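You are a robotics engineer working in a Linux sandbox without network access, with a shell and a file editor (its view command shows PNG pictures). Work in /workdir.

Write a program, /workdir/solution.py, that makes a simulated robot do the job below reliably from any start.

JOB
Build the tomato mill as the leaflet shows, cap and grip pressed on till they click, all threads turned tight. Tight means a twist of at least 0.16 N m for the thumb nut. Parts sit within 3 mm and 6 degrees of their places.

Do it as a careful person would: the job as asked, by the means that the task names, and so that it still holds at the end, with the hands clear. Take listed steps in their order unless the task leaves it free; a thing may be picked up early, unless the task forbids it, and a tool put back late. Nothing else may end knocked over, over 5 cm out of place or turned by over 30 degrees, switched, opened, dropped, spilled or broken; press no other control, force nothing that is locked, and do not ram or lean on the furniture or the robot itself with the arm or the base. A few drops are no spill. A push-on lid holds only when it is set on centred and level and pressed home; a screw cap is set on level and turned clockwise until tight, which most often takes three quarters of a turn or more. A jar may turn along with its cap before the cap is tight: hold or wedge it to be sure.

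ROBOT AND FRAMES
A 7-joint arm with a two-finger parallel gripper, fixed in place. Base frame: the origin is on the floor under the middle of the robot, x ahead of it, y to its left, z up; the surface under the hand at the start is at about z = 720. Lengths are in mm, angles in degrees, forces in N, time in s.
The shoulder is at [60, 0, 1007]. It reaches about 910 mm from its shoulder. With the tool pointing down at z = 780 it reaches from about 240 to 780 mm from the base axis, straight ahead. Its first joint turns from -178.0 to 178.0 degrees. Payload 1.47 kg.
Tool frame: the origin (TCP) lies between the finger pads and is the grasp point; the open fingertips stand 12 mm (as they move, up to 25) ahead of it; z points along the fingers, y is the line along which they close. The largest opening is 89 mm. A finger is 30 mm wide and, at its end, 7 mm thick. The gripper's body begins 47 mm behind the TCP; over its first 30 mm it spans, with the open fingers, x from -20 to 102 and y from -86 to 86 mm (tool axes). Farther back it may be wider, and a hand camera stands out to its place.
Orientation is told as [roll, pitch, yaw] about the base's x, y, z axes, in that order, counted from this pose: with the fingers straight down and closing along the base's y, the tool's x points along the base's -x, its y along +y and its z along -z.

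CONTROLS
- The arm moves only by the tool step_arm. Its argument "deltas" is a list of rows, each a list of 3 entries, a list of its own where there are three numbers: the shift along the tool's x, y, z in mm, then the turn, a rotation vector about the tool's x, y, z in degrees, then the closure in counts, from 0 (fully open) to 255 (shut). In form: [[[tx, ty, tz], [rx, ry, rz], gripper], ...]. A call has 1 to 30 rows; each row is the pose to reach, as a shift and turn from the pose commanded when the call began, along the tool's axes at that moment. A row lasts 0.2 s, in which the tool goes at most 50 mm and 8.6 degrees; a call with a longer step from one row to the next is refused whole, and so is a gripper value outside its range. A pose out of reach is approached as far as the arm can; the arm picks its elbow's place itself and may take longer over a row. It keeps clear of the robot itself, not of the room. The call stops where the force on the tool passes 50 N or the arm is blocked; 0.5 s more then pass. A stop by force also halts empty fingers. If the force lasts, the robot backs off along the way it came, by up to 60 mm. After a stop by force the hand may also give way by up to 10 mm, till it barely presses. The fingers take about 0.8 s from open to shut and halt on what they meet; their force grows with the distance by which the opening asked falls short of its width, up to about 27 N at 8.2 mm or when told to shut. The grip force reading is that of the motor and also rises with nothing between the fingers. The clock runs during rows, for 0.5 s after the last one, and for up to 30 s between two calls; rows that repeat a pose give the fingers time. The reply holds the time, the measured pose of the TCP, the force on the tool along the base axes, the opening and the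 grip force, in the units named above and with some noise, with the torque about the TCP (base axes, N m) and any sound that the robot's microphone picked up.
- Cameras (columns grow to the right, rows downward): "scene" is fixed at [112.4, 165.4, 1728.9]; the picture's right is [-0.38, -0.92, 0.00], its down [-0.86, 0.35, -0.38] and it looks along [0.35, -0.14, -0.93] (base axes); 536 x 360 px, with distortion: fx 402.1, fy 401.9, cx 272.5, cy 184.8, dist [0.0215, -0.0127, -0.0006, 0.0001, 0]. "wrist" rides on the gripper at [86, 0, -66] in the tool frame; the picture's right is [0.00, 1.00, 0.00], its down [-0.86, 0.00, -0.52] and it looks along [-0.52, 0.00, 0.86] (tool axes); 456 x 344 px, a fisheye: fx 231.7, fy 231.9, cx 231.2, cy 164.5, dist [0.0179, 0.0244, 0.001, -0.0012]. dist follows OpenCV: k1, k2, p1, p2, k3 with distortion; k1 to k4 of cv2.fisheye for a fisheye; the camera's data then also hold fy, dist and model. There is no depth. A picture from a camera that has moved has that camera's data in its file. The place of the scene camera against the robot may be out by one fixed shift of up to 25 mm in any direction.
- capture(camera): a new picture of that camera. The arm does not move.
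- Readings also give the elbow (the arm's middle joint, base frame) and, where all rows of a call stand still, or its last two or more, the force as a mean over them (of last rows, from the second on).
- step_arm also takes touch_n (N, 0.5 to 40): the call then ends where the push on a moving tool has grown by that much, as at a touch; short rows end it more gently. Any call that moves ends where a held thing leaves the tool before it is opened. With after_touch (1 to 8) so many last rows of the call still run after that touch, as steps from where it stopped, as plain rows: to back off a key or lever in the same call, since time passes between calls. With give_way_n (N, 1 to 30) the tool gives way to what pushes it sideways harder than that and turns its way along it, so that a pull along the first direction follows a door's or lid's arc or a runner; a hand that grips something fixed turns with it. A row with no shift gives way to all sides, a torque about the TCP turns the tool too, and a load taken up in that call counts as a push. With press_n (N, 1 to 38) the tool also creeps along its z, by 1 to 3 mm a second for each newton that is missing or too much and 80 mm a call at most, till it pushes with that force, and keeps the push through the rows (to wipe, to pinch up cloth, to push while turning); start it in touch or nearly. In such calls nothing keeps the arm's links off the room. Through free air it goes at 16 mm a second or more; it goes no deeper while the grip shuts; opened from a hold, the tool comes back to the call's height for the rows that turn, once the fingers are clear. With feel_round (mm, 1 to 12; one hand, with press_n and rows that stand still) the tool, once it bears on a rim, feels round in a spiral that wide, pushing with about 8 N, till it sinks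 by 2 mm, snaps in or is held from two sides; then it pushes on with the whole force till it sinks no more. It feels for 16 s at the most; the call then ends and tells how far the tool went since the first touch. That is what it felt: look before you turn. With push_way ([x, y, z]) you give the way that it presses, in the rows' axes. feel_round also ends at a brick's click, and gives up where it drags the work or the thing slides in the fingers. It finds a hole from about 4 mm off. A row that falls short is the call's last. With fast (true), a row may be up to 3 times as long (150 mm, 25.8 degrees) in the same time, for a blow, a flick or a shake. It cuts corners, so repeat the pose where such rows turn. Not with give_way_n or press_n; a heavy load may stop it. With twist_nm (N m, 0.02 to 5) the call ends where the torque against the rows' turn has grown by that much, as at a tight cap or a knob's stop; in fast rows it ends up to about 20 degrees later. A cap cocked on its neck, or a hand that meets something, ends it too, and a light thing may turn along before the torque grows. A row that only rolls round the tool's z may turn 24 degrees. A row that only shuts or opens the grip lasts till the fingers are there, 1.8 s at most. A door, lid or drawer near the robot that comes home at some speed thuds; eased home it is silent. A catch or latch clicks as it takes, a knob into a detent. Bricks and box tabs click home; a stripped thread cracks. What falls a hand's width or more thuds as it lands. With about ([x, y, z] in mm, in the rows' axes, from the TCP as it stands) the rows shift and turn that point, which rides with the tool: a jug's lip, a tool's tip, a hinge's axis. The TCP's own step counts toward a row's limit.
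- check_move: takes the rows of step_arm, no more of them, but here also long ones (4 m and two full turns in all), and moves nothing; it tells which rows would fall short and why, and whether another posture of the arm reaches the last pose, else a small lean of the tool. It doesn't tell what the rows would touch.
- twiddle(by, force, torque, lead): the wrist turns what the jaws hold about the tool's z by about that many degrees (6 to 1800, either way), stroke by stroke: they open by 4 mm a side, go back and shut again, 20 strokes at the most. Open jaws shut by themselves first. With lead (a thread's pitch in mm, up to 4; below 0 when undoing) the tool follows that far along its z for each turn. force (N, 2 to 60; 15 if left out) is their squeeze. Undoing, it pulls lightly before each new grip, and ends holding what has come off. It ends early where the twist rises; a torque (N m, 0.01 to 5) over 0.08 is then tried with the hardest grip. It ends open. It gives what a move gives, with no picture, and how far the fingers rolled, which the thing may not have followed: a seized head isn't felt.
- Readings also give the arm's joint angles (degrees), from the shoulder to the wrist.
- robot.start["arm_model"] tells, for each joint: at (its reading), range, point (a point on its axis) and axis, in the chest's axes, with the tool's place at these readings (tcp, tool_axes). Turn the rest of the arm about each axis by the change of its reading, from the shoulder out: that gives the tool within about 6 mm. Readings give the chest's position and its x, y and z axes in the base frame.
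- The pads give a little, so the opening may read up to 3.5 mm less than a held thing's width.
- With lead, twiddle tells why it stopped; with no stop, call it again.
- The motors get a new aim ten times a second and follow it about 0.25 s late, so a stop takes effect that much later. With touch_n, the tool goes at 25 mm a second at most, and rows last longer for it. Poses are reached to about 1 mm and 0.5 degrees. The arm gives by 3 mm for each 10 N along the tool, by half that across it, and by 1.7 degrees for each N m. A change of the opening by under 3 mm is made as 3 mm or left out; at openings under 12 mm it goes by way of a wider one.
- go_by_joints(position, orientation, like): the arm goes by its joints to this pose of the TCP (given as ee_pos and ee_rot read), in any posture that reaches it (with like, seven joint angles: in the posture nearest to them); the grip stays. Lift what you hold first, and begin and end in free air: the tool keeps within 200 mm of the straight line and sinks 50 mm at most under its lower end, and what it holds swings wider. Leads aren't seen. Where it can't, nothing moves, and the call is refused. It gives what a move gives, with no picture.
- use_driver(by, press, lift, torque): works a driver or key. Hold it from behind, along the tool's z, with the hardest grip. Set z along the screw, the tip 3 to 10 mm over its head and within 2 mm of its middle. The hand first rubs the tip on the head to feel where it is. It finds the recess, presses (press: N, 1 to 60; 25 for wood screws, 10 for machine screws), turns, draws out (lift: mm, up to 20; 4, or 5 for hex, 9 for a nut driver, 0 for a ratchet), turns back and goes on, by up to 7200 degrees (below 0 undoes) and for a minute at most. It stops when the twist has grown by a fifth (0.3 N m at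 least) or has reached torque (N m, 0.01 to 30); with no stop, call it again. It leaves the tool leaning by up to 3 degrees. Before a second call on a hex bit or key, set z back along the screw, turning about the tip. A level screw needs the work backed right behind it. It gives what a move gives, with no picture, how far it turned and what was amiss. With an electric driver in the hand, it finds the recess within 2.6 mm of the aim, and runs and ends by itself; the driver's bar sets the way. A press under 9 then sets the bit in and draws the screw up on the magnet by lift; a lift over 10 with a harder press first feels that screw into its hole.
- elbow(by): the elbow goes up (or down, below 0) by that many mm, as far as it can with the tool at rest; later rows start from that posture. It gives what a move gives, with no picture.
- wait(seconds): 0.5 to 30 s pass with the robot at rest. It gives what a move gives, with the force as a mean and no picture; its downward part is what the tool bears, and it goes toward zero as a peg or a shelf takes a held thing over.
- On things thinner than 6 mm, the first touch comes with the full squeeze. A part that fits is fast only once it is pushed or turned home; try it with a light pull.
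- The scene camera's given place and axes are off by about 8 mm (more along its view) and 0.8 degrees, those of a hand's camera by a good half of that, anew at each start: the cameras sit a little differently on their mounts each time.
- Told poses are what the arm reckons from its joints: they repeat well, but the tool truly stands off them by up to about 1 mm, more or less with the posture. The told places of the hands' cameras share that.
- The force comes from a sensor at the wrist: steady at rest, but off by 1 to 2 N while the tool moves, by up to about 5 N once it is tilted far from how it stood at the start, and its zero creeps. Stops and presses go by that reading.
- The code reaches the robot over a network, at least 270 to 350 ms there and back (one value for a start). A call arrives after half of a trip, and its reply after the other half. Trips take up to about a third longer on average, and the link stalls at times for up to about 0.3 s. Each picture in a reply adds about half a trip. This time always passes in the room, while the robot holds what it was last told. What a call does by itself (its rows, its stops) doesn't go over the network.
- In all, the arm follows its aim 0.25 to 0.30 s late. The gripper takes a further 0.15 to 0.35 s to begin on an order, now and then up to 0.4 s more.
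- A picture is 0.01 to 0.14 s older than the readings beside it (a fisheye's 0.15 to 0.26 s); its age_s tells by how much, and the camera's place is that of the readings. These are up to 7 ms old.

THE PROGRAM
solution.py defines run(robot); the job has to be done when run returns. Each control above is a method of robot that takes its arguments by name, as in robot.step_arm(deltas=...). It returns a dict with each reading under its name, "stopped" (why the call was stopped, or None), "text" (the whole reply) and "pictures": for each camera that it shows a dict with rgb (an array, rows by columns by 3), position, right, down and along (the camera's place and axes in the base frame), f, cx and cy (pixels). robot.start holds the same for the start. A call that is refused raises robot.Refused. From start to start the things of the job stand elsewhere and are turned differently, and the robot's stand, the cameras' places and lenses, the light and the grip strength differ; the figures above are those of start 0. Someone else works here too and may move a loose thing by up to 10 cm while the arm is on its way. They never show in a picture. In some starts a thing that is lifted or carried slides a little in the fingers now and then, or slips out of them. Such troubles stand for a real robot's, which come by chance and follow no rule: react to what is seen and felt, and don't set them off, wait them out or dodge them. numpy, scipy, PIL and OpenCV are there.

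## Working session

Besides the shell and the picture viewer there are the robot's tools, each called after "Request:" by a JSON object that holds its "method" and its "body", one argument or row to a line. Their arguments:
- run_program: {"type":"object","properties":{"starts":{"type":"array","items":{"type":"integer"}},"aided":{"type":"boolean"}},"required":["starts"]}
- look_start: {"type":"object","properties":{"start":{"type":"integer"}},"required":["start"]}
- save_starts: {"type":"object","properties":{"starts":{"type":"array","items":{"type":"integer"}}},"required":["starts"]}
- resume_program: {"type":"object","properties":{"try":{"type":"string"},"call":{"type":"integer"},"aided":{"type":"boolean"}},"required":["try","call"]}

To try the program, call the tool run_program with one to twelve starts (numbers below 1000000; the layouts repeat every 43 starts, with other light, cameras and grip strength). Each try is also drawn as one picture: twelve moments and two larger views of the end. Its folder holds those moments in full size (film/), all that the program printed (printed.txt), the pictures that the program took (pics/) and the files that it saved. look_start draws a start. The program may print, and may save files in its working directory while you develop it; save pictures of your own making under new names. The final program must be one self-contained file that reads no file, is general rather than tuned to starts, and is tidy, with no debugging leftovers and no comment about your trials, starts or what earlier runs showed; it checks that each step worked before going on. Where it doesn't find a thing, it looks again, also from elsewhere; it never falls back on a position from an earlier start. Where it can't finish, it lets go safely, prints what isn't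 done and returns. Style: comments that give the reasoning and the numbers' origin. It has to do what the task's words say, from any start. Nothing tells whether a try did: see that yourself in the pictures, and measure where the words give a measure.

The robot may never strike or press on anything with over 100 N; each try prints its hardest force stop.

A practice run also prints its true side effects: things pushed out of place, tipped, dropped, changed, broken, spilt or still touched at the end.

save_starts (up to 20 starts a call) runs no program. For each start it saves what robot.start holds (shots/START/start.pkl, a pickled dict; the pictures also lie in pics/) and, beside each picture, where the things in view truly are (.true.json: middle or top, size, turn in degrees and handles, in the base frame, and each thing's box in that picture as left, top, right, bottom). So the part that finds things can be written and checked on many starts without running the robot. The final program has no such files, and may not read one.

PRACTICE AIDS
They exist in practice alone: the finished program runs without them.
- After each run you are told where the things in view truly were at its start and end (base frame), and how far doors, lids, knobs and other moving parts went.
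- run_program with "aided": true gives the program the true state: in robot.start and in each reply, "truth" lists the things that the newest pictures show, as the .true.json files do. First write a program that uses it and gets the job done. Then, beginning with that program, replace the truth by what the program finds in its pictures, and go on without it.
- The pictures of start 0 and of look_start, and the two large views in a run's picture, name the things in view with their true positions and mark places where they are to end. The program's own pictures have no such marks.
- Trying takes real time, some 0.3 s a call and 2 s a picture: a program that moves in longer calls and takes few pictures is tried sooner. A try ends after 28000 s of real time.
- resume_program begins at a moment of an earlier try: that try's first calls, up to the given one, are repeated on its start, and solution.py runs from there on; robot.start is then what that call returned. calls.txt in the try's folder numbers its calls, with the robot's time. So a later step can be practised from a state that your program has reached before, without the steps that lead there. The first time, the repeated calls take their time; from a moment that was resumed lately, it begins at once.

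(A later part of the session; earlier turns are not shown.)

Request:
{"method": "run_program", "body": {
  "starts": [348,349,351,353,354,356,360,363,366,381,383,385],
  "aided": true
}}

```text
start 348: the program ran to its end; ended at 1527 s after 518 calls; force stops 0; side effects: none; picture: runs/034_start348/film.png
truly, at the start (base frame, mm): mill stand middle [439.0, 49.0, 808.0], turned 85.0 degrees; catch bowl middle [536.0, 261.0, 755.0], turned -91.0 degrees; red hopper middle [371.0, 328.0, 762.0], turned -91.0 degrees; sieve disc middle [547.0, 407.0, 741.0], turned -91.0 degrees; mill paddle middle [412.0, -335.0, 792.0], turned 155.0 degrees; press weight middle [522.0, -276.0, 738.0], turned 180.0 degrees; orange sleeve middle [513.0, -77.0, 729.0], turned 3.0 degrees; orange sleeve middle [345.0, -76.0, 729.0], turned 8.0 degrees; bridge bar middle [320.0, -240.0, 735.0], turned -90.0 degrees; flanged bush middle [506.0, -203.0, 740.0], turned -122.0 degrees; mill crank middle [395.0, -204.0, 747.0], turned 163.0 degrees; thumb nut middle [604.0, -174.0, 737.0], turned -62.0 degrees; thumb nut middle [536.0, -346.0, 737.0], turned 77.0 degrees; red cap middle [458.0, -248.0, 738.0], turned -77.0 degrees; wooden grip middle [440.0, -108.0, 741.0], turned -58.0 degrees; mill parts board middle [455.0, -240.0, 733.0], turned -90.0 degrees
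truly, at the end (base frame, mm): mill stand middle [438.0, 49.0, 808.0], turned 85.0 degrees; catch bowl middle [437.0, 50.0, 757.0], turned -38.0 degrees; red hopper middle [438.0, 49.0, 820.0], turned -95.0 degrees; sieve disc middle [439.0, 48.0, 802.0], turned -124.0 degrees; mill paddle middle [438.0, 48.0, 856.0], turned -93.0 degrees; press weight middle [439.0, 48.0, 836.0], turned -153.0 degrees; bridge bar middle [438.0, 49.0, 878.0], turned 85.0 degrees; flanged bush middle [438.0, 49.0, 884.0], turned -93.0 degrees; mill crank middle [436.0, 19.0, 911.0], turned -95.0 degrees; thumb nut middle [447.0, 141.0, 890.0], turned 177.0 degrees; thumb nut middle [430.0, -42.0, 890.0], turned -62.0 degrees; red cap middle [438.0, 48.0, 918.0], turned -38.0 degrees; wooden grip middle [433.0, -10.0, 922.0], turned -5.0 degrees; mill parts board middle [455.0, -240.0, 733.0], turned -90.0 degrees; mill leaflet middle [779.0, -174.0, 853.0], turned -93.0 degrees
The mill is built.

start 349: the program ran to its end; ended at 1574 s after 515 calls; force stops 0; side effects: none; picture: runs/034_start349/film.png
truly, at the start (base frame, mm): mill stand middle [413.0, -10.0, 808.0], turned 94.0 degrees; catch bowl middle [590.0, 214.0, 755.0], turned -13.0 degrees; red hopper middle [348.0, 251.0, 762.0], turned 128.0 degrees; sieve disc middle [545.0, 350.0, 741.0], turned -89.0 degrees; mill paddle middle [441.0, -391.0, 792.0], turned -92.0 degrees; press weight middle [472.0, -206.0, 738.0], turned -10.0 degrees; orange sleeve middle [551.0, -227.0, 740.0], turned -153.0 degrees; orange sleeve middle [364.0, -201.0, 740.0], turned -98.0 degrees; bridge bar middle [304.0, -306.0, 735.0], turned -92.0 degrees; flanged bush middle [543.0, -279.0, 740.0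], turned -135.0 degrees; mill crank middle [398.0, -279.0, 747.0], turned 121.0 degrees; thumb nut middle [544.0, -168.0, 730.0], turned 56.0 degrees; thumb nut middle [519.0, -379.0, 737.0], turned -83.0 degrees; red cap middle [298.0, -151.0, 729.0], turned 170.0 degrees; wooden grip middle [365.0, -387.0, 741.0], turned -17.0 degrees; hopper board middle [446.0, 268.0, 725.0], turned -89.0 degrees
truly, at the end (base frame, mm): mill stand middle [413.0, -10.0, 808.0], turned 94.0 degrees; red hopper middle [412.0, -10.0, 820.0], turned 94.0 degrees; sieve disc middle [412.0, -10.0, 802.0], turned -112.0 degrees; mill paddle middle [412.0, -10.0, 856.0], turned 91.0 degrees; press weight middle [411.0, -10.0, 836.0], turned 16.0 degrees; bridge bar middle [412.0, -11.0, 878.0], turned -86.0 degrees; flanged bush middle [412.0, -10.0, 884.0], turned -104.0 degrees; mill crank middle [410.0, 20.0, 911.0], turned 94.0 degrees; thumb nut middle [406.0, 82.0, 890.0], turned -175.0 degrees; thumb nut middle [419.0, -102.0, 890.0], turned 139.0 degrees; red cap middle [412.0, -10.0, 918.0], turned 101.0 degrees; wooden grip middle [408.0, 49.0, 922.0], turned -56.0 degrees; hopper board middle [446.0, 268.0, 725.0], turned -89.0 degrees
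The mill is built.

start 351: the program ran to its end; ended at 1553 s after 482 calls; force stops 0; side effects: none; picture: runs/034_start351/film.png
truly, at the start (base frame, mm): mill stand middle [459.0, 6.0, 808.0], turned -165.0 degrees; catch bowl middle [632.0, 222.0, 753.0], turned 92.0 degrees; red hopper middle [388.0, 289.0, 762.0], turned -92.0 degrees; sieve disc middle [566.0, 362.0, 741.0], turned -92.0 degrees; mill paddle middle [473.0, -380.0, 792.0], turned 177.0 degrees; press weight middle [363.0, -389.0, 738.0], turned 82.0 degrees; orange sleeve middle [582.0, -235.0, 740.0], turned 14.0 degrees; orange sleeve middle [496.0, -286.0, 740.0], turned 175.0 degrees; bridge bar middle [296.0, -289.0, 735.0], turned -93.0 degrees; flanged bush middle [541.0, -210.0, 740.0], turned -138.0 degrees; mill crank middle [372.0, -277.0, 747.0], turned -93.0 degrees; thumb nut middle [452.0, -194.0, 737.0], turned 16.0 degrees; thumb nut middle [450.0, -293.0, 737.0], turned -132.0 degrees; red cap middle [456.0, -239.0, 738.0], turned -57.0 degrees; wooden grip middle [356.0, -164.0, 741.0], turned 166.0 degrees; mill parts board middle [431.0, -297.0, 733.0], turned -93.0 degrees
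truly, at the end (base frame, mm): mill stand middle [459.0, 6.0, 808.0], turned -165.0 degrees; catch bowl middle [458.0, 7.0, 757.0], turned 72.0 degrees; red hopper middle [459.0, 6.0, 820.0], turned -165.0 degrees; sieve disc middle [461.0, 6.0, 802.0], turned -138.0 degrees; mill paddle middle [460.0, 6.0, 856.0], turned -168.0 degrees; press weight middle [460.0, 5.0, 836.0], turned 132.0 degrees; bridge bar middle [460.0, 6.0, 878.0], turned -165.0 degrees; flanged bush middle [460.0, 5.0, 884.0], turned -118.0 degrees; mill crank middle [432.0, -2.0, 912.0], turned -165.0 degrees; thumb nut middle [548.0, 30.0, 890.0], turned -116.0 degrees; thumb nut middle [370.0, -17.0, 890.0], turned 101.0 degrees; red cap middle [460.0, 6.0, 918.0], turned -35.0 degrees; wooden grip middle [403.0, -10.0, 922.0], turned -57.0 degrees; mill parts board middle [431.0, -297.0, 733.0], turned -93.0 degrees; hopper board middle [463.0, 286.0, 725.0], turned -92.0 degrees
The mill is built.

start 353: the program ran to its end; ended at 1418 s after 459 calls; force stops 0; side effects: none; picture: runs/034_start353/film.png
truly, at the start (base frame, mm): mill stand middle [204.0, 436.0, 808.0], turned -141.0 degrees; catch bowl middle [188.0, 705.0, 755.0], turned -71.0 degrees; red hopper middle [-26.0, 543.0, 762.0], turned -85.0 degrees; sieve disc middle [53.0, 787.0, 741.0], turned -46.0 degrees; mill paddle middle [516.0, 205.0, 792.0], turned -45.0 degrees; press weight middle [516.0, 323.0, 738.0], turned -74.0 degrees; orange sleeve middle [409.0, 342.0, 740.0], turned 105.0 degrees; orange sleeve middle [462.0, 116.0, 740.0], turned -179.0 degrees; bridge bar middle [322.0, 158.0, 733.0], turned 139.0 degrees; flanged bush middle [564.0, 267.0, 740.0], turned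 -119.0 degrees; mill crank middle [402.0, 227.0, 747.0], turned -45.0 degrees; thumb nut middle [438.0, 445.0, 730.0], turned -157.0 degrees; thumb nut middle [622.0, 269.0, 737.0], turned -135.0 degrees; red cap middle [393.0, 296.0, 738.0], turned 150.0 degrees; wooden grip middle [471.0, 290.0, 741.0], turned -150.0 degrees; hopper board middle [37.0, 660.0, 725.0], turned -46.0 degrees
truly, at the end (base frame, mm): mill stand middle [204.0, 436.0, 808.0], turned -141.0 degrees; catch bowl middle [204.0, 436.0, 757.0], turned -96.0 degrees; red hopper middle [205.0, 436.0, 820.0], turned -141.0 degrees; sieve disc middle [205.0, 437.0, 802.0], turned -111.0 degrees; mill paddle middle [205.0, 437.0, 856.0], turned -144.0 degrees; press weight middle [205.0, 437.0, 836.0], turned 3.0 degrees; bridge bar middle [205.0, 437.0, 878.0], turned -141.0 degrees; flanged bush middle [205.0, 437.0, 884.0], turned -85.0 degrees; mill crank middle [182.0, 418.0, 912.0], turned -141.0 degrees; thumb nut middle [276.0, 494.0, 890.0], turned -17.0 degrees; thumb nut middle [133.0, 378.0, 890.0], turned 128.0 degrees; red cap middle [205.0, 437.0, 918.0], turned 175.0 degrees; wooden grip middle [159.0, 400.0, 922.0], turned 132.0 degrees; hopper board middle [37.0, 660.0, 725.0], turned -46.0 degrees
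The mill is built.

start 354: the program ran to its end; ended at 1611 s after 567 calls; force stops 0; side effects: none; picture: runs/034_start354/film.png
truly, at the start (base frame, mm): mill stand middle [402.0, 373.0, 808.0], turned 28.0 degrees; catch bowl middle [368.0, 604.0, 755.0], turned -47.0 degrees; red hopper middle [203.0, 538.0, 762.0], turned -47.0 degrees; sieve disc middle [275.0, 717.0, 741.0], turned -47.0 degrees; mill paddle middle [693.0, 99.0, 792.0], turned -45.0 degrees; press weight middle [618.0, 219.0, 738.0], turned -131.0 degrees; orange sleeve middle [457.0, 201.0, 729.0], turned 50.0 degrees; orange sleeve middle [571.0, 185.0, 740.0], turned -9.0 degrees; bridge bar middle [502.0, 79.0, 735.0], turned -52.0 degrees; flanged bush middle [766.0, 132.0, 740.0], turned -33.0 degrees; mill crank middle [632.0, 274.0, 747.0], turned 135.0 degrees; thumb nut middle [642.0, 320.0, 737.0], turned -135.0 degrees; thumb nut middle [740.0, 247.0, 737.0], turned -14.0 degrees; red cap middle [771.0, 194.0, 738.0], turned 77.0 degrees; wooden grip middle [504.0, 230.0, 737.0], turned 135.0 degrees; mill parts board middle [633.0, 152.0, 733.0], turned -45.0 degrees
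truly, at the end (base frame, mm): mill stand middle [403.0, 373.0, 808.0], turned 28.0 degrees; red hopper middle [402.0, 372.0, 820.0], turned -152.0 degrees; sieve disc middle [401.0, 371.0, 802.0], turned 71.0 degrees; mill paddle middle [401.0, 371.0, 856.0], turned -150.0 degrees; press weight middle [401.0, 372.0, 836.0], turned -36.0 degrees; bridge bar middle [402.0, 372.0, 878.0], turned 28.0 degrees; flanged bush middle [401.0, 371.0, 884.0], turned 10.0 degrees; mill crank middle [375.0, 358.0, 911.0], turned -153.0 degrees; thumb nut middle [484.0, 415.0, 890.0], turned 72.0 degrees; thumb nut middle [321.0, 330.0, 890.0], turned -140.0 degrees; red cap middle [401.0, 371.0, 918.0], turned -91.0 degrees; wooden grip middle [348.0, 344.0, 922.0], turned 30.0 degrees; hopper board middle [257.0, 590.0, 725.0], turned -47.0 degrees
The mill is built.

start 356: the program ran to its end; ended at 1648 s after 563 calls; force stops 0; side effects: none; picture: runs/034_start356/film.png
truly, at the start (base frame, mm): mill stand middle [378.0, 378.0, 808.0], turned -45.0 degrees; catch bowl middle [318.0, 621.0, 755.0], turned -93.0 degrees; red hopper middle [124.0, 412.0, 762.0], turned -44.0 degrees; sieve disc middle [167.0, 690.0, 741.0], turned -45.0 degrees; mill paddle middle [604.0, 83.0, 792.0], turned -45.0 degrees; press weight middle [570.0, 178.0, 738.0], turned -101.0 degrees; orange sleeve middle [425.0, 247.0, 729.0], turned 32.0 degrees; orange sleeve middle [496.0, 152.0, 740.0], turned -25.0 degrees; bridge bar middle [396.0, 105.0, 735.0], turned 124.0 degrees; flanged bush middle [629.0, 227.0, 740.0], turned -45.0 degrees; mill crank middle [490.0, 104.0, 747.0], turned -45.0 degrees; thumb nut middle [518.0, 313.0, 733.0], turned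 -102.0 degrees; thumb nut middle [685.0, 174.0, 737.0], turned -37.0 degrees; red cap middle [581.0, 250.0, 738.0], turned -115.0 degrees; wooden grip middle [513.0, 24.0, 741.0], turned 65.0 degrees; hopper board middle [152.0, 563.0, 725.0], turned -45.0 degrees
truly, at the end (base frame, mm): mill stand middle [378.0, 378.0, 808.0], turned -45.0 degrees; catch bowl middle [379.0, 379.0, 757.0], turned -38.0 degrees; red hopper middle [379.0, 378.0, 820.0], turned -45.0 degrees; sieve disc middle [379.0, 380.0, 802.0], turned -80.0 degrees; mill paddle middle [379.0, 379.0, 856.0], turned -43.0 degrees; press weight middle [378.0, 379.0, 836.0], turned -76.0 degrees; bridge bar middle [379.0, 379.0, 878.0], turned -45.0 degrees; flanged bush middle [379.0, 379.0, 884.0], turned -9.0 degrees; mill crank middle [399.0, 358.0, 912.0], turned -46.0 degrees; thumb nut middle [313.0, 443.0, 890.0], turned 110.0 degrees; thumb nut middle [443.0, 313.0, 890.0], turned -177.0 degrees; red cap middle [379.0, 379.0, 918.0], turned -87.0 degrees; wooden grip middle [420.0, 337.0, 922.0], turned -55.0 degrees; mill leaflet middle [710.0, 429.0, 853.0], turned -53.0 degrees; mill parts board middle [543.0, 136.0, 733.0], turned -45.0 degrees
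The mill is built.

start 360: the program ran to its end; ended at 1496 s after 492 calls; force stops 0; side effects: none; picture: runs/034_start360/film.png
truly, at the start (base frame, mm): mill stand middle [373.0, 374.0, 808.0], turned -110.0 degrees; catch bowl middle [316.0, 635.0, 755.0], turned -57.0 degrees; red hopper middle [132.0, 500.0, 762.0], turned -53.0 degrees; sieve disc middle [213.0, 716.0, 741.0], turned -44.0 degrees; mill paddle middle [658.0, 134.0, 792.0], turned -42.0 degrees; press weight middle [557.0, 221.0, 738.0], turned -137.0 degrees; orange sleeve middle [731.0, 254.0, 740.0], turned -75.0 degrees; orange sleeve middle [433.0, 238.0, 729.0], turned -133.0 degrees; bridge bar middle [505.0, 84.0, 735.0], turned -42.0 degrees; flanged bush middle [640.0, 286.0, 740.0], turned 175.0 degrees; mill crank middle [554.0, 124.0, 747.0], turned 128.0 degrees; thumb nut middle [555.0, 311.0, 737.0], turned -21.0 degrees; thumb nut middle [761.0, 203.0, 737.0], turned -132.0 degrees; red cap middle [422.0, 188.0, 738.0], turned -31.0 degrees; wooden grip middle [475.0, 248.0, 741.0], turned 167.0 degrees; hopper board middle [201.0, 589.0, 725.0], turned -44.0 degrees
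truly, at the end (base frame, mm): mill stand middle [373.0, 374.0, 808.0], turned -110.0 degrees; red hopper middle [373.0, 375.0, 820.0], turned -110.0 degrees; sieve disc middle [374.0, 375.0, 802.0], turned 71.0 degrees; mill paddle middle [374.0, 375.0, 856.0], turned -113.0 degrees; press weight middle [374.0, 375.0, 836.0], turned -93.0 degrees; bridge bar middle [373.0, 375.0, 878.0], turned 70.0 degrees; flanged bush middle [374.0, 375.0, 884.0], turned -163.0 degrees; mill crank middle [364.0, 347.0, 911.0], turned -110.0 degrees; thumb nut middle [343.0, 288.0, 890.0], turned -177.0 degrees; thumb nut middle [404.0, 461.0, 890.0], turned 88.0 degrees; red cap middle [374.0, 375.0, 918.0], turned -5.0 degrees; wooden grip middle [354.0, 320.0, 922.0], turned 86.0 degrees; mill parts board middle [595.0, 184.0, 733.0], turned -42.0 degrees; hopper board middle [201.0, 589.0, 725.0], turned -44.0 degrees
The mill is built.

start 363: the program ran to its end; ended at 1591 s after 529 calls; force stops 0; side effects: none; picture: runs/034_start363/film.png
truly, at the start (base frame, mm): mill stand middle [485.0, 100.0, 808.0], turned -90.0 degrees; catch bowl middle [611.0, 309.0, 755.0], turned -31.0 degrees; red hopper middle [379.0, 392.0, 762.0], turned 21.0 degrees; sieve disc middle [624.0, 476.0, 741.0], turned -179.0 degrees; mill paddle middle [465.0, -289.0, 792.0], turned -85.0 degrees; press weight middle [490.0, -182.0, 738.0], turned -85.0 degrees; orange sleeve middle [558.0, -196.0, 740.0], turned 25.0 degrees; orange sleeve middle [599.0, -112.0, 740.0], turned 4.0 degrees; bridge bar middle [311.0, -169.0, 735.0], turned 108.0 degrees; flanged bush middle [606.0, -297.0, 740.0], turned 166.0 degrees; mill crank middle [405.0, -190.0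, 747.0], turned 175.0 degrees; thumb nut middle [488.0, -62.0, 732.0], turned 10.0 degrees; thumb nut middle [539.0, -253.0, 737.0], turned 101.0 degrees; red cap middle [598.0, -76.0, 738.0], turned -118.0 degrees; wooden grip middle [543.0, -24.0, 731.0], turned -76.0 degrees; hopper board middle [469.0, 395.0, 725.0], turned -90.0 degrees
truly, at the end (base frame, mm): mill stand middle [485.0, 100.0, 808.0], turned -90.0 degrees; red hopper middle [485.0, 99.0, 820.0], turned 90.0 degrees; sieve disc middle [486.0, 99.0, 802.0], turned 16.0 degrees; mill paddle middle [485.0, 99.0, 856.0], turned -87.0 degrees; press weight middle [486.0, 99.0, 836.0], turned -56.0 degrees; bridge bar middle [486.0, 99.0, 878.0], turned -90.0 degrees; flanged bush middle [485.0, 99.0, 884.0], turned -157.0 degrees; mill crank middle [485.0, 69.0, 911.0], turned -90.0 degrees; thumb nut middle [485.0, 192.0, 890.0], turned -47.0 degrees; thumb nut middle [485.0, 8.0, 890.0], turned -37.0 degrees; red cap middle [485.0, 99.0, 918.0], turned -134.0 degrees; wooden grip middle [485.0, 40.0, 922.0], turned -135.0 degrees; mill leaflet middle [769.0, -42.0, 853.0], turned -99.0 degrees; mill parts board middle [453.0, -210.0, 733.0], turned -85.0 degrees
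The mill is built.

start 366: the program ran to its end; ended at 1734 s after 574 calls; force stops 0; side effects: none; picture: runs/034_start366/film.png
truly, at the start (base frame, mm): mill stand middle [379.0, 415.0, 808.0], turned 36.0 degrees; catch bowl middle [301.0, 612.0, 755.0], turned -42.0 degrees; red hopper middle [140.0, 501.0, 762.0], turned 38.0 degrees; sieve disc middle [199.0, 717.0, 741.0], turned -42.0 degrees; mill paddle middle [652.0, 95.0, 793.0], turned -96.0 degrees; press weight middle [608.0, 233.0, 738.0], turned -45.0 degrees; orange sleeve middle [537.0, 257.0, 740.0], turned -20.0 degrees; orange sleeve middle [515.0, 161.0, 740.0], turned -132.0 degrees; bridge bar middle [502.0, 92.0, 735.0], turned -45.0 degrees; flanged bush middle [619.0, 383.0, 740.0], turned 46.0 degrees; mill crank middle [448.0, 227.0, 747.0], turned -11.0 degrees; thumb nut middle [556.0, 349.0, 732.0], turned -24.0 degrees; thumb nut middle [780.0, 219.0, 737.0], turned -36.0 degrees; red cap middle [367.0, 147.0, 728.0], turned -11.0 degrees; wooden grip middle [722.0, 184.0, 741.0], turned 10.0 degrees; mill parts board middle [598.0, 188.0, 733.0], turned -45.0 degrees
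truly, at the end (base frame, mm): mill stand middle [379.0, 416.0, 808.0], turned 36.0 degrees; red hopper middle [379.0, 416.0, 820.0], turned 36.0 degrees; sieve disc middle [380.0, 416.0, 802.0], turned 99.0 degrees; mill paddle middle [380.0, 417.0, 856.0], turned -141.0 degrees; press weight middle [380.0, 416.0, 836.0], turned -78.0 degrees; bridge bar middle [379.0, 416.0, 878.0], turned 36.0 degrees; flanged bush middle [379.0, 417.0, 884.0], turned 90.0 degrees; mill crank middle [356.0, 399.0, 911.0], turned -144.0 degrees; thumb nut middle [454.0, 469.0, 890.0], turned -53.0 degrees; thumb nut middle [304.0, 362.0, 890.0], turned -41.0 degrees; red cap middle [380.0, 416.0, 918.0], turned 69.0 degrees; wooden grip middle [332.0, 381.0, 922.0], turned -109.0 degrees; hopper board middle [192.0, 589.0, 725.0], turned -42.0 degrees
The mill is built.

start 381: the program ran to its end; ended at 1485 s after 480 calls; force stops 0; side effects: none; picture: runs/034_start381/film.png
truly, at the start (base frame, mm): mill stand middle [370.0, 341.0, 808.0], turned 73.0 degrees; catch bowl middle [332.0, 623.0, 753.0], turned -143.0 degrees; red hopper middle [96.0, 471.0, 762.0], turned -116.0 degrees; sieve disc middle [161.0, 672.0, 741.0], turned -44.0 degrees; mill paddle middle [689.0, 132.0, 792.0], turned -31.0 degrees; press weight middle [576.0, 216.0, 738.0], turned -123.0 degrees; orange sleeve middle [646.0, 207.0, 740.0], turned 40.0 degrees; orange sleeve middle [626.0, 300.0, 740.0], turned -25.0 degrees; bridge bar middle [467.0, 57.0, 735.0], turned -45.0 degrees; flanged bush middle [544.0, 146.0, 740.0], turned 179.0 degrees; mill crank middle [508.0, 121.0, 747.0], turned -45.0 degrees; thumb nut middle [571.0, 320.0, 737.0], turned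 -135.0 degrees; thumb nut middle [578.0, 16.0, 737.0], turned -49.0 degrees; red cap middle [549.0, 286.0, 738.0], turned -50.0 degrees; wooden grip middle [467.0, 233.0, 741.0], turned 119.0 degrees; mill parts board middle [562.0, 152.0, 733.0], turned -45.0 degrees
truly, at the end (base frame, mm): mill stand middle [370.0, 341.0, 808.0], turned 73.0 degrees; catch bowl middle [370.0, 342.0, 757.0], turned -116.0 degrees; red hopper middle [371.0, 342.0, 820.0], turned -107.0 degrees; sieve disc middle [371.0, 343.0, 802.0], turned -76.0 degrees; mill paddle middle [371.0, 343.0, 856.0], turned -108.0 degrees; press weight middle [371.0, 344.0, 836.0], turned -49.0 degrees; orange sleeve middle [343.0, 254.0, 863.0], turned 64.0 degrees; bridge bar middle [370.0, 342.0, 878.0], turned 73.0 degrees; flanged bush middle [371.0, 343.0, 884.0], turned -161.0 degrees; mill crank middle [363.0, 315.0, 912.0], turned -106.0 degrees; thumb nut middle [343.0, 253.0, 890.0], turned 65.0 degrees; thumb nut middle [398.0, 429.0, 890.0], turned -158.0 degrees; red cap middle [371.0, 343.0, 918.0], turned -38.0 degrees; wooden grip middle [355.0, 286.0, 922.0], turned -24.0 degrees; mill parts board middle [562.0, 152.0, 733.0], turned -45.0 degrees
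The mill is built.

start 383: the program ran to its end; ended at 1623 s after 548 calls; force stops 0; side effects: none; picture: runs/034_start383/film.png
truly, at the start (base frame, mm): mill stand middle [405.0, 404.0, 808.0], turned -51.0 degrees; catch bowl middle [303.0, 628.0, 755.0], turned -43.0 degrees; red hopper middle [144.0, 539.0, 762.0], turned -42.0 degrees; sieve disc middle [201.0, 722.0, 741.0], turned -42.0 degrees; mill paddle middle [658.0, 134.0, 792.0], turned -45.0 degrees; press weight middle [554.0, 219.0, 738.0], turned -33.0 degrees; orange sleeve middle [650.0, 238.0, 740.0], turned -101.0 degrees; orange sleeve middle [590.0, 173.0, 740.0], turned 131.0 degrees; bridge bar middle [502.0, 92.0, 735.0], turned -45.0 degrees; flanged bush middle [554.0, 320.0, 740.0], turned 108.0 degrees; mill crank middle [584.0, 95.0, 747.0], turned 120.0 degrees; thumb nut middle [465.0, 266.0, 734.0], turned -137.0 degrees; thumb nut middle [740.0, 180.0, 737.0], turned -21.0 degrees; red cap middle [617.0, 309.0, 738.0], turned -54.0 degrees; wooden grip middle [474.0, 183.0, 741.0], turned 49.0 degrees; hopper board middle [194.0, 595.0, 725.0], turned -42.0 degrees
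truly, at the end (base frame, mm): mill stand middle [405.0, 403.0, 808.0], turned -51.0 degrees; catch bowl middle [404.0, 404.0, 757.0], turned -5.0 degrees; red hopper middle [404.0, 403.0, 820.0], turned -51.0 degrees; sieve disc middle [405.0, 403.0, 802.0], turned 42.0 degrees; mill paddle middle [405.0, 403.0, 856.0], turned -49.0 degrees; press weight middle [405.0, 403.0, 836.0], turned -2.0 degrees; bridge bar middle [404.0, 403.0, 878.0], turned 129.0 degrees; flanged bush middle [405.0, 403.0, 884.0], turned 130.0 degrees; mill crank middle [423.0, 380.0, 911.0], turned -51.0 degrees; thumb nut middle [347.0, 475.0, 890.0], turned -136.0 degrees; thumb nut middle [462.0, 332.0, 890.0], turned -163.0 degrees; red cap middle [405.0, 403.0, 918.0], turned -19.0 degrees; wooden grip middle [442.0, 357.0, 922.0], turned -141.0 degrees; mill parts board middle [597.0, 187.0, 733.0], turned -45.0 degrees; mill leaflet middle [742.0, 576.0, 853.0], turned -45.0 degrees
The mill is built.

start 385: the program ran to its end; ended at 2171 s after 776 calls; force stops 0; side effects: none; picture: runs/034_start385/film.png
truly, at the start (base frame, mm): mill stand middle [371.0, 368.0, 808.0], turned -44.0 degrees; catch bowl middle [283.0, 571.0, 755.0], turned 137.0 degrees; red hopper middle [116.0, 469.0, 762.0], turned 117.0 degrees; sieve disc middle [173.0, 704.0, 741.0], turned -44.0 degrees; mill paddle middle [622.0, 99.0, 792.0], turned -45.0 degrees; press weight middle [582.0, 176.0, 738.0], turned 156.0 degrees; orange sleeve middle [699.0, 237.0, 740.0], turned 150.0 degrees; orange sleeve middle [391.0, 193.0, 729.0], turned 47.0 degrees; bridge bar middle [467.0, 57.0, 735.0], turned -45.0 degrees; flanged bush middle [580.0, 248.0, 740.0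], turned -143.0 degrees; mill crank middle [508.0, 121.0, 747.0], turned -45.0 degrees; thumb nut middle [452.0, 224.0, 737.0], turned 13.0 degrees; thumb nut middle [728.0, 163.0, 737.0], turned -135.0 degrees; red cap middle [549.0, 221.0, 738.0], turned -55.0 degrees; wooden grip middle [494.0, 203.0, 741.0], turned 123.0 degrees; mill parts board middle [562.0, 152.0, 733.0], turned -45.0 degrees
truly, at the end (base frame, mm): mill stand middle [371.0, 368.0, 808.0], turned -44.0 degrees; red hopper middle [371.0, 367.0, 820.0], turned 136.0 degrees; sieve disc middle [371.0, 368.0, 802.0], turned -75.0 degrees; mill paddle middle [371.0, 368.0, 856.0], turned -44.0 degrees; press weight middle [372.0, 369.0, 836.0], turned -160.0 degrees; bridge bar middle [371.0, 368.0, 878.0], turned 135.0 degrees; flanged bush middle [371.0, 368.0, 884.0], turned -135.0 degrees; mill crank middle [393.0, 348.0, 911.0], turned -44.0 degrees; thumb nut middle [305.0, 432.0, 890.0], turned -88.0 degrees; thumb nut middle [437.0, 304.0, 890.0], turned 86.0 degrees; red cap middle [396.0, 389.0, 828.0], turned 53.0 degrees; wooden grip middle [492.0, 202.0, 741.0], turned -149.0 degrees; red towel middle [10.0, 806.0, 736.0], its own corners [[48.0, 685.0, 743.0], [99.0, 852.0, 722.0], [49.0, 838.0, 760.0], [-133.0, 781.0, 724.0]], 24% lying open; hopper board middle [160.0, 576.0, 725.0], turned -44.0 degrees
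Not finished: the fingers did not close on the cap. Still to be fitted: cap, grip.
```

```bash
cd /workdir/dev && python s1.py 034 2>&1 | cut -c1-220 | head -120
```

```text
034_start348 #177 set_down tilt 25; #200 the sleeve has turned in the hand; #207 set_down tilt 25; #484 swing 45.0; #511 swing -44.4; FINISHED call 516 t 1520 crank   yaw -97.0   true  yaw -95 | || The mill is built.
034_start349 #312   REF; #365   REF; #376 set_down tilt 25; #433 set_down tilt 0; #479 swing -45.0; #506 swing 44.1; FINISHED call 511 t 1567 crank   yaw 93.9   true  yaw 94 | p || The mill is built.
034_start351 #282   REF; #326 the crank has been moved; #412 set_down tilt 15; #448 swing -45.0; #474 swing 44.0; FINISHED call 479 t 1546 crank   yaw -165.1   true  yaw -165 || The mill is built.
034_start353 #422 swing -45.0; #425   REF; #451 swing 45.4; FINISHED call 456 t 1411 crank   yaw -141.0   true  yaw -141 || The mill is built.
034_start354 #193 set_down tilt 25; #414 set_down tilt 90; #480 tap grip False left [0.9 -2.2 28.1]; #533 swing 45.0; #560 swing -50.3; FINISHED call 565 t 1605 crank   yaw -152.8   true  yaw -153 || The mill is built.
034_start356 #168 the fingers met something on their way to the sleeve; #183 heard: thud; #183 (SLIPw the measured one; #190 inspect False off [-0.4 0.4 -1.5] sc 0.00 sleeve [444.3; #254 set_down tilt 25; #382 set_down t
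034_start360 #171 set_down tilt 90; #332 set_down tilt 0; #459 swing -45.0; #485 swing 45.5; FINISHED call 490 t 1490 crank   yaw -110.5   true  yaw -110 || The mill is built.
034_start363 #302 (r5: SLIP; #331 the nut has turned in the hand; #338 set_down tilt 25; #449 set_down tilt 90; #496 swing 45.0; #522 swing -40.0; FINISHED call 527 t 1584 crank   yaw -90.0   true  yaw -90 | || The mill 
034_start366 #274 set_down tilt 0; #321 set_down tilt 0; #396 set_down tilt 105; #417 the cap has turned in the hand; #425 set_down tilt 90; #444 set_down tilt 25; #501 set_down tilt 0; #539 swing 45.0; #567 swing -44.0;
034_start381 #405 set_down tilt 90; #445 swing -45.0; #473 swing 43.9; FINISHED call 478 t 1479 crank   yaw -106.2   true  yaw -106 || The mill is built.
034_start383 #308 no clear way; #330 set_down tilt 90; #350 the nut has turned in the hand; #357 set_down tilt 0; #464   REF; #475 set_down tilt 0; #512 swing 65.0; #540 swing -62.9; FINISHED call 545 t 1617 crank   yaw 
034_start385 #33 (SLIPw the measured one; #129 the weight has been moved; #215 set_down tilt 25; #347 set_down tilt 0; #358 (r5: SLIP; #452 inspect False off [1.2 0.3 -1.1] sc 0.07 cap [372.6 368; #472 the cap has been m
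```

```bash
cd /workdir/runs; ls; ls 034_start385 | head; cat 034_start385/printed.txt | tail -40 | cut -c1-200; wc 034_start385/log.txt
```

```text
004_start4
005_start0
006_start0
007_start7
008_start42
009_start26
009_start36
009_start39
010_start0
010_start10
010_start14
010_start15
010_start19
010_start2
010_start22
010_start27
010_start33
010_start38
010_start4
010_start5
011_start0
011_start2
012_start2
013_start2
014_start0
014_start1
014_start2
014_start3
015_start0
015_start1
015_start2
015_start4
016_start0
017_start1
018_start1
019_start1
020_start0
021_start1
021_start22
021_start27
021_start33
021_start36
021_start39
021_start4
021_start5
022_start36
023_start36
024_start13
024_start22
024_start27
024_start33
024_start36
024_start39
024_start4
024_start5
025_start33
026_start33
027_start10
027_start11
027_start12
027_start14
027_start27
027_start36
027_start39
027_start5
027_start6
027_start7
027_start8
027_start9
028_start0
028_start15
028_start16
028_start17
028_start18
028_start19
028_start2
028_start27
028_start3
028_start39
028_start6
028_start8
029_start16
029_start27
030_start16
030_start20
030_start21
030_start23
030_start24
030_start25
030_start26
030_start27
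030_start28
030_start29
030_start30
030_start4
031_start17
031_start20
031_start21
031_start23
031_start24
031_start25
031_start26
031_start27
031_start28
031_start29
031_start4
031_start8
032_start26
033_start234
033_start245
033_start246
033_start247
033_start249
033_start250
033_start252
033_start253
033_start254
033_start255
033_start256
033_start257
034_start348
034_start349
034_start351
034_start353
034_start354
034_start356
034_start360
034_start363
034_start366
034_start381
034_start383
034_start385
calls.txt
dump.pkl
film
film.png
log.txt
pics
printed.txt
solution.py
Not finished: the fingers did not close on the cap. Still to be fitted: cap, grip.
 1144 20790 99483 034_start385/log.txt
```

```bash
cd /workdir/runs; show(){ awk -v a="#$2" -v b="#$3" '$1==a{f=1} f{print} $1==b{exit}' $1/log.txt | grep -v ' go_b ' | sed 's/ q \[[^]]*\]//; s/ T \[[^]]*\]//' | cut -c1-190; }; show 034_start385 430 560
```

```text
  #430 picture 113
locate cap [548.4 221.0 739.7] tilt 0.0 yaw -177.8 err [-0.6 0.0 1.7] true tilt 0 yaw -55 sc [0.68 0.77] (6.2s)
plan lean 0 cost 1.6 tool [0.0 0.0 28.1] open 34 goal [371.4 368.7 909.9] tilt 0 (2.2s)
  #431 1345s step1  p [548.9 221.2 805.3] F [-0.3 0.1 -0.2] w 34.1  
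  #433 picture 114
  #434 1349s step1  p [549.0 221.2 788.6] F [-0.2 0.2 0.2] w 34.1  
  #435 1352s step13 {'touch_n': 5} p [548.4 220.8 757.3] F [-0.1 0.1 0.0] w 34.1  
  #436 1354s step1  p [548.4 220.8 757.5] F [-0.2 0.1 0.1] w 18.5  
  #437 1356s step5  p [548.6 221.1 802.6] F [0.0 0.1 -0.2] w 18.5  
  #438 1358s step4  p [548.6 220.6 959.5] F [-0.1 0.1 -0.1] w 18.5  
  #440 picture 115
see_in_hand d [0.66 -6.96 8.67] rot [-0.0 24.3 0.0] sc 0.35 cap [364.7 366.2 946.8] tilt 24.1 yaw -64.7 err [-6.3 -4.8 -54.2] true tilt 3 yaw 43 (0.6s)
see_mill d [0.02 -0.55 0.01] sc 0.61 stand [370.5 367.3 807.9] tilt 0.0 yaw 135.7 err [-0.5 -0.7 -0.1] true tilt 0 yaw -44 (1.1s)
  #442 picture 116
see_in_hand d [-0.37 1.03 -0.83] rot [-0.0 -0.0 0.0] sc 0.20 cap [372.9 367.6 956.4] tilt 0.2 yaw -134.1 err [1.9 -3.4 -44.6] true tilt 3 yaw 43 (0.6s)
see_mill d [0.00 0.04 -0.05] sc 0.55 stand [370.5 367.3 807.8] tilt 0.0 yaw 135.7 err [-0.5 -0.7 -0.2] true tilt 0 yaw -44 (4.3s)
see_guide sc 0.59 paddle [371.5 368.2 856.5] tilt 0.1 yaw -45.8 err [0.5 0.2 0.5] true tilt 0 yaw -44 (0.2s)
  #443 1372s step1  p [382.9 371.9 958.1] F [0.1 -0.3 0.2] w 15.1  
  #444 1376s step12 {'touch_n': 6, 'give_way_n': 1.5} p [383.0 371.9 939.4] F [-0.2 -0.4 0.1] w 15.1  
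   sunk to -3.6
lower cap True left [-0.3 0.2 -3.6] (0.0s)
  #445 1377s step1  p [383.0 371.9 939.3] F [-0.1 -0.4 0.1] w 28.1  
  #446 1379s step4  p [388.9 377.3 957.3] F [0.0 -0.5 0.1] w 28.1  
  #447 1380s step1  p [397.4 386.5 985.1] F [0.0 -0.3 0.1] w 28.1  
  #448 1382s step1  p [397.4 386.5 985.3] F [0.0 -0.3 0.0] w 88.8  
  #450 picture 117
  #452 picture 118
see_mill d [-0.09 0.01 -0.05] sc 0.60 stand [370.4 367.3 807.8] tilt 0.0 yaw 135.7 err [-0.6 -0.7 -0.2] true tilt 0 yaw -44 (3.7s)
inspect False off [1.2 0.3 -1.1] sc 0.07 cap [372.6 368.5 916.7] tilt 0.0 yaw -134.3 err [-23.4 -20.5 88.7] true tilt 100 yaw 53 (11.7s)
  #454 picture 119
  #456 picture 120
  #458 picture 121
  #460 picture 122
  #462 picture 123
take_stock    stand [370.4 367.3 807.8] tilt 0.0 yaw 135.7 err [-0.6 -0.7 -0.2] true tilt 0 yaw -44
   board [562.4 152.4 724.4] tilt 0.4 yaw 135.0
   board [159.8 576.1 724.3] tilt 0.9 yaw 135.5
   leaflet [691.9 430.0 853.0] tilt 63.1 yaw -53.7
   grip [492.2 202.7 742.3] tilt 89.7 yaw 104.8 err [0.2 0.7 1.3] true tilt 90 yaw -149
   peg [621.8 99.2 738.5] tilt 0.0 yaw -45.6
   cap [94.9 720.7 735.3] tilt 26.2 yaw 14.6 err [-301.1 331.7 -92.7] true tilt 100 yaw 53 (2.8s)
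  #466 picture 124
  #468 picture 125
locate cap [92.3 722.4 730.7] tilt 62.9 yaw -3.0 err [-303.7 333.4 -97.3] true tilt 100 yaw 53 sc [0.43 0.26] (4.6s)
plan lean -30 cost 5.0 tool [-21.6 0.0 21.9] open 27 goal [371.4 368.1 909.8] tilt 0 (1.2s)
  #469 1436s step1  p [94.7 720.3 800.9] F [-0.2 0.2 -0.3] w 27.6  
  #472 picture 126
TROUBLE the cap has been moved
  #473 1443s wait {'seconds': 0.5} p [121.6 717.3 799.4] F [0.0 -0.4 -0.7] w 27.6  
  #475 picture 127
  #477 picture 128
locate cap [95.5 722.2 733.0] tilt 64.4 yaw 131.8 err [-300.5 333.2 -95.0] true tilt 100 yaw 53 sc [0.31 0.35] (6.0s)
plan lean -30 cost 5.0 tool [-21.6 0.0 21.9] open 27 goal [371.4 368.1 909.8] tilt 0 (1.3s)
  #478 1457s step1  p [92.6 722.2 796.6] F [-0.3 -0.1 -0.1] w 27.6  
  #480 picture 129
  #481 1461s step1  p [73.0 716.5 781.2] F [-0.8 0.7 0.2] w 27.6  
  #482 1465s step13 {'touch_n': 5} p [90.3 717.2 758.0] F [-2.8 1.1 1.9] w 27.6  
  #483 1471s step1  p [91.2 717.2 757.0] F [-0.9 1.0 1.2] w 3.1  
  #484 1472s step1  p [91.0 717.8 757.9] F [-1.1 1.7 1.9] w 26.9  
TROUBLE the fingers did not close on the cap
  #485 1474s wait {'seconds': 0.5} p [91.0 717.7 757.8] F [-0.8 1.2 2.9] w 26.9  
  #486 1476s step9 {'touch_n': 12} p [79.8 717.1 773.3] F [-0.9 0.7 0.4] w 27.1  
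  #487 1478s step1  p [79.8 716.7 798.8] F [-0.8 0.6 0.5] w 27.1  
  #489 picture 130
  #491 picture 131
locate cap [100.1 722.2 734.3] tilt 67.7 yaw -171.1 err [-295.9 333.2 -93.7] true tilt 100 yaw 53 sc [0.36 0.38] (6.0s)
plan NONE (0.4s)
plan NONE (0.5s)
plan lean 60 cost 6.8 tool [15.5 0.0 28.0] open 34 goal [106.9 558.1 730.0] tilt 0 (0.9s)
  #492 1495s step1  p [95.5 721.9 799.1] F [-0.3 -0.1 -0.2] w 34.1  
  #495 picture 132
  #496 1502s step1  p [101.8 721.3 785.4] F [-0.6 0.3 -0.3] w 34.1  
  #497 1505s step13 {'touch_n': 5} p [106.5 722.3 756.3] F [-0.6 0.3 0.3] w 34.1  
  #498 1507s step1  p [106.5 722.2 756.5] F [-0.4 0.4 0.3] w 1.9  
  #499 1508s step1  p [106.5 722.2 756.4] F [-0.4 0.2 0.0] w 34.1  
TROUBLE the fingers did not close on the cap
  #500 1510s wait {'seconds': 0.5} p [106.5 722.2 756.5] F [-0.3 0.0 -0.1] w 34.1  
  #501 1512s step8 {'touch_n': 12} p [103.6 722.1 775.6] F [-0.3 0.2 -0.4] w 34.1  
  #504 picture 133
  #506 picture 134
  #508 picture 135
  #510 picture 136
  #512 picture 137
take_stock    stand [370.4 367.3 807.8] tilt 0.0 yaw 135.7 err [-0.6 -0.7 -0.2] true tilt 0 yaw -44
   board [562.4 152.4 724.4] tilt 0.4 yaw 135.0
   board [159.8 576.1 724.3] tilt 0.9 yaw 135.5
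   leaflet [691.9 430.0 853.0] tilt 63.1 yaw -53.7
   grip [492.2 202.7 742.3] tilt 89.7 yaw 104.8 err [0.2 0.7 1.3] true tilt 90 yaw -149
   peg [621.8 99.2 738.5] tilt 0.0 yaw -45.6
   cap [-52.1 743.5 731.5] tilt 7.5 yaw -4.1 err [-448.1 354.5 -96.5] true tilt 100 yaw 53 (2.6s)
  #516 picture 138
  #518 picture 139
locate cap [-52.1 743.5 731.5] tilt 7.5 yaw -4.1 err [-448.1 354.5 -96.5] true tilt 100 yaw 53 NOT THERE (5.7s)
  #520 picture 140
  #522 picture 141
  #524 picture 142
  #526 picture 143
  #528 picture 144
take_stock    stand [370.4 367.3 807.8] tilt 0.0 yaw 135.7 err [-0.6 -0.7 -0.2] true tilt 0 yaw -44
   board [562.4 152.4 724.4] tilt 0.4 yaw 135.0
   board [159.8 576.1 724.3] tilt 0.9 yaw 135.5
   leaflet [691.9 430.0 853.0] tilt 63.1 yaw -53.7
   grip [492.2 202.7 742.3] tilt 89.7 yaw 104.8 err [0.2 0.7 1.3] true tilt 90 yaw -149
   peg [621.8 99.2 738.5] tilt 0.0 yaw -45.6
   cap [77.3 790.2 726.9] tilt 5.7 yaw 7.2 err [-318.7 401.2 -101.1] true tilt 100 yaw 53 (2.6s)
  #532 1572s step2  p [79.3 773.2 791.8] F [-0.6 0.1 -0.3] w 34.1  
  #533 picture 145
  #535 picture 146
locate cap [77.1 798.7 730.1] tilt 94.5 yaw 87.6 err [-318.9 409.7 -97.9] true tilt 100 yaw 53 sc [0.34 0.20] (7.5s)
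plan NONE (0.5s)
plan NONE (0.4s)
plan NONE (0.0s)
plan NONE (0.5s)
plan NONE (0.0s)
plan NONE (0.9s)
plan NONE (0.0s)
plan NONE (1.0s)
plan NONE (0.0s)
plan lean 120 cost 9.7 tool [21.8 0.0 0.7] open 34 goal [67.5 564.7 739.4] tilt 90 (2.3s)
  #536 1589s step1  p [77.0 773.7 790.6] F [-0.4 0.0 -0.3] w 34.1  
  #538 picture 147
  #539 1593s step1  p [76.5 780.7 779.0] F [-0.4 0.2 -0.4] w 34.1  
  #540 1596s step12 {'touch_n': 5} p [76.9 793.6 752.9] F [-0.5 -0.1 1.0] w 34.1  
  #541 1602s step1  p [77.4 794.4 755.0] F [-0.7 0.7 3.2] w 6.7  
  #542 1603s step1  p [76.8 793.5 752.5] F [-0.4 0.4 1.2] w 33.6  
TROUBLE the fingers did not close on the cap
  #543 1605s wait {'seconds': 0.5} p [76.8 793.5 752.6] F [-0.5 0.3 1.0] w 33.6  
  #544 1607s step8 {'touch_n': 12} p [76.4 784.9 769.9] F [-0.7 0.1 -0.3] w 33.6  
  #546 picture 148
  #548 picture 149
locate cap [77.2 798.8 729.9] tilt 94.5 yaw 87.6 err [-318.8 409.8 -98.1] true tilt 100 yaw 53 NOT THERE (5.8s)
  #551 picture 150
  #553 picture 151
  #555 picture 152
  #557 picture 153
  #559 picture 154
take_stock    stand [370.4 367.3 807.8] tilt 0.0 yaw 135.7 err [-0.6 -0.7 -0.2] true tilt 0 yaw -44
   board [562.4 152.4 724.4] tilt 0.4 yaw 135.0
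   board [159.8 576.1 724.3] tilt 0.9 yaw 135.5
   leaflet [691.9 430.0 853.0] tilt 63.1 yaw -53.7
   grip [492.2 202.7 742.3] tilt 89.7 yaw 104.8 err [0.2 0.7 1.3] true tilt 90 yaw -149
   peg [621.8 99.2 738.5] tilt 0.0 yaw -45.6
   cap [56.1 704.9 732.9] tilt 9.3 yaw -22.1 err [-339.9 315.9 -95.1] true tilt 100 yaw 53 (2.7s)
```

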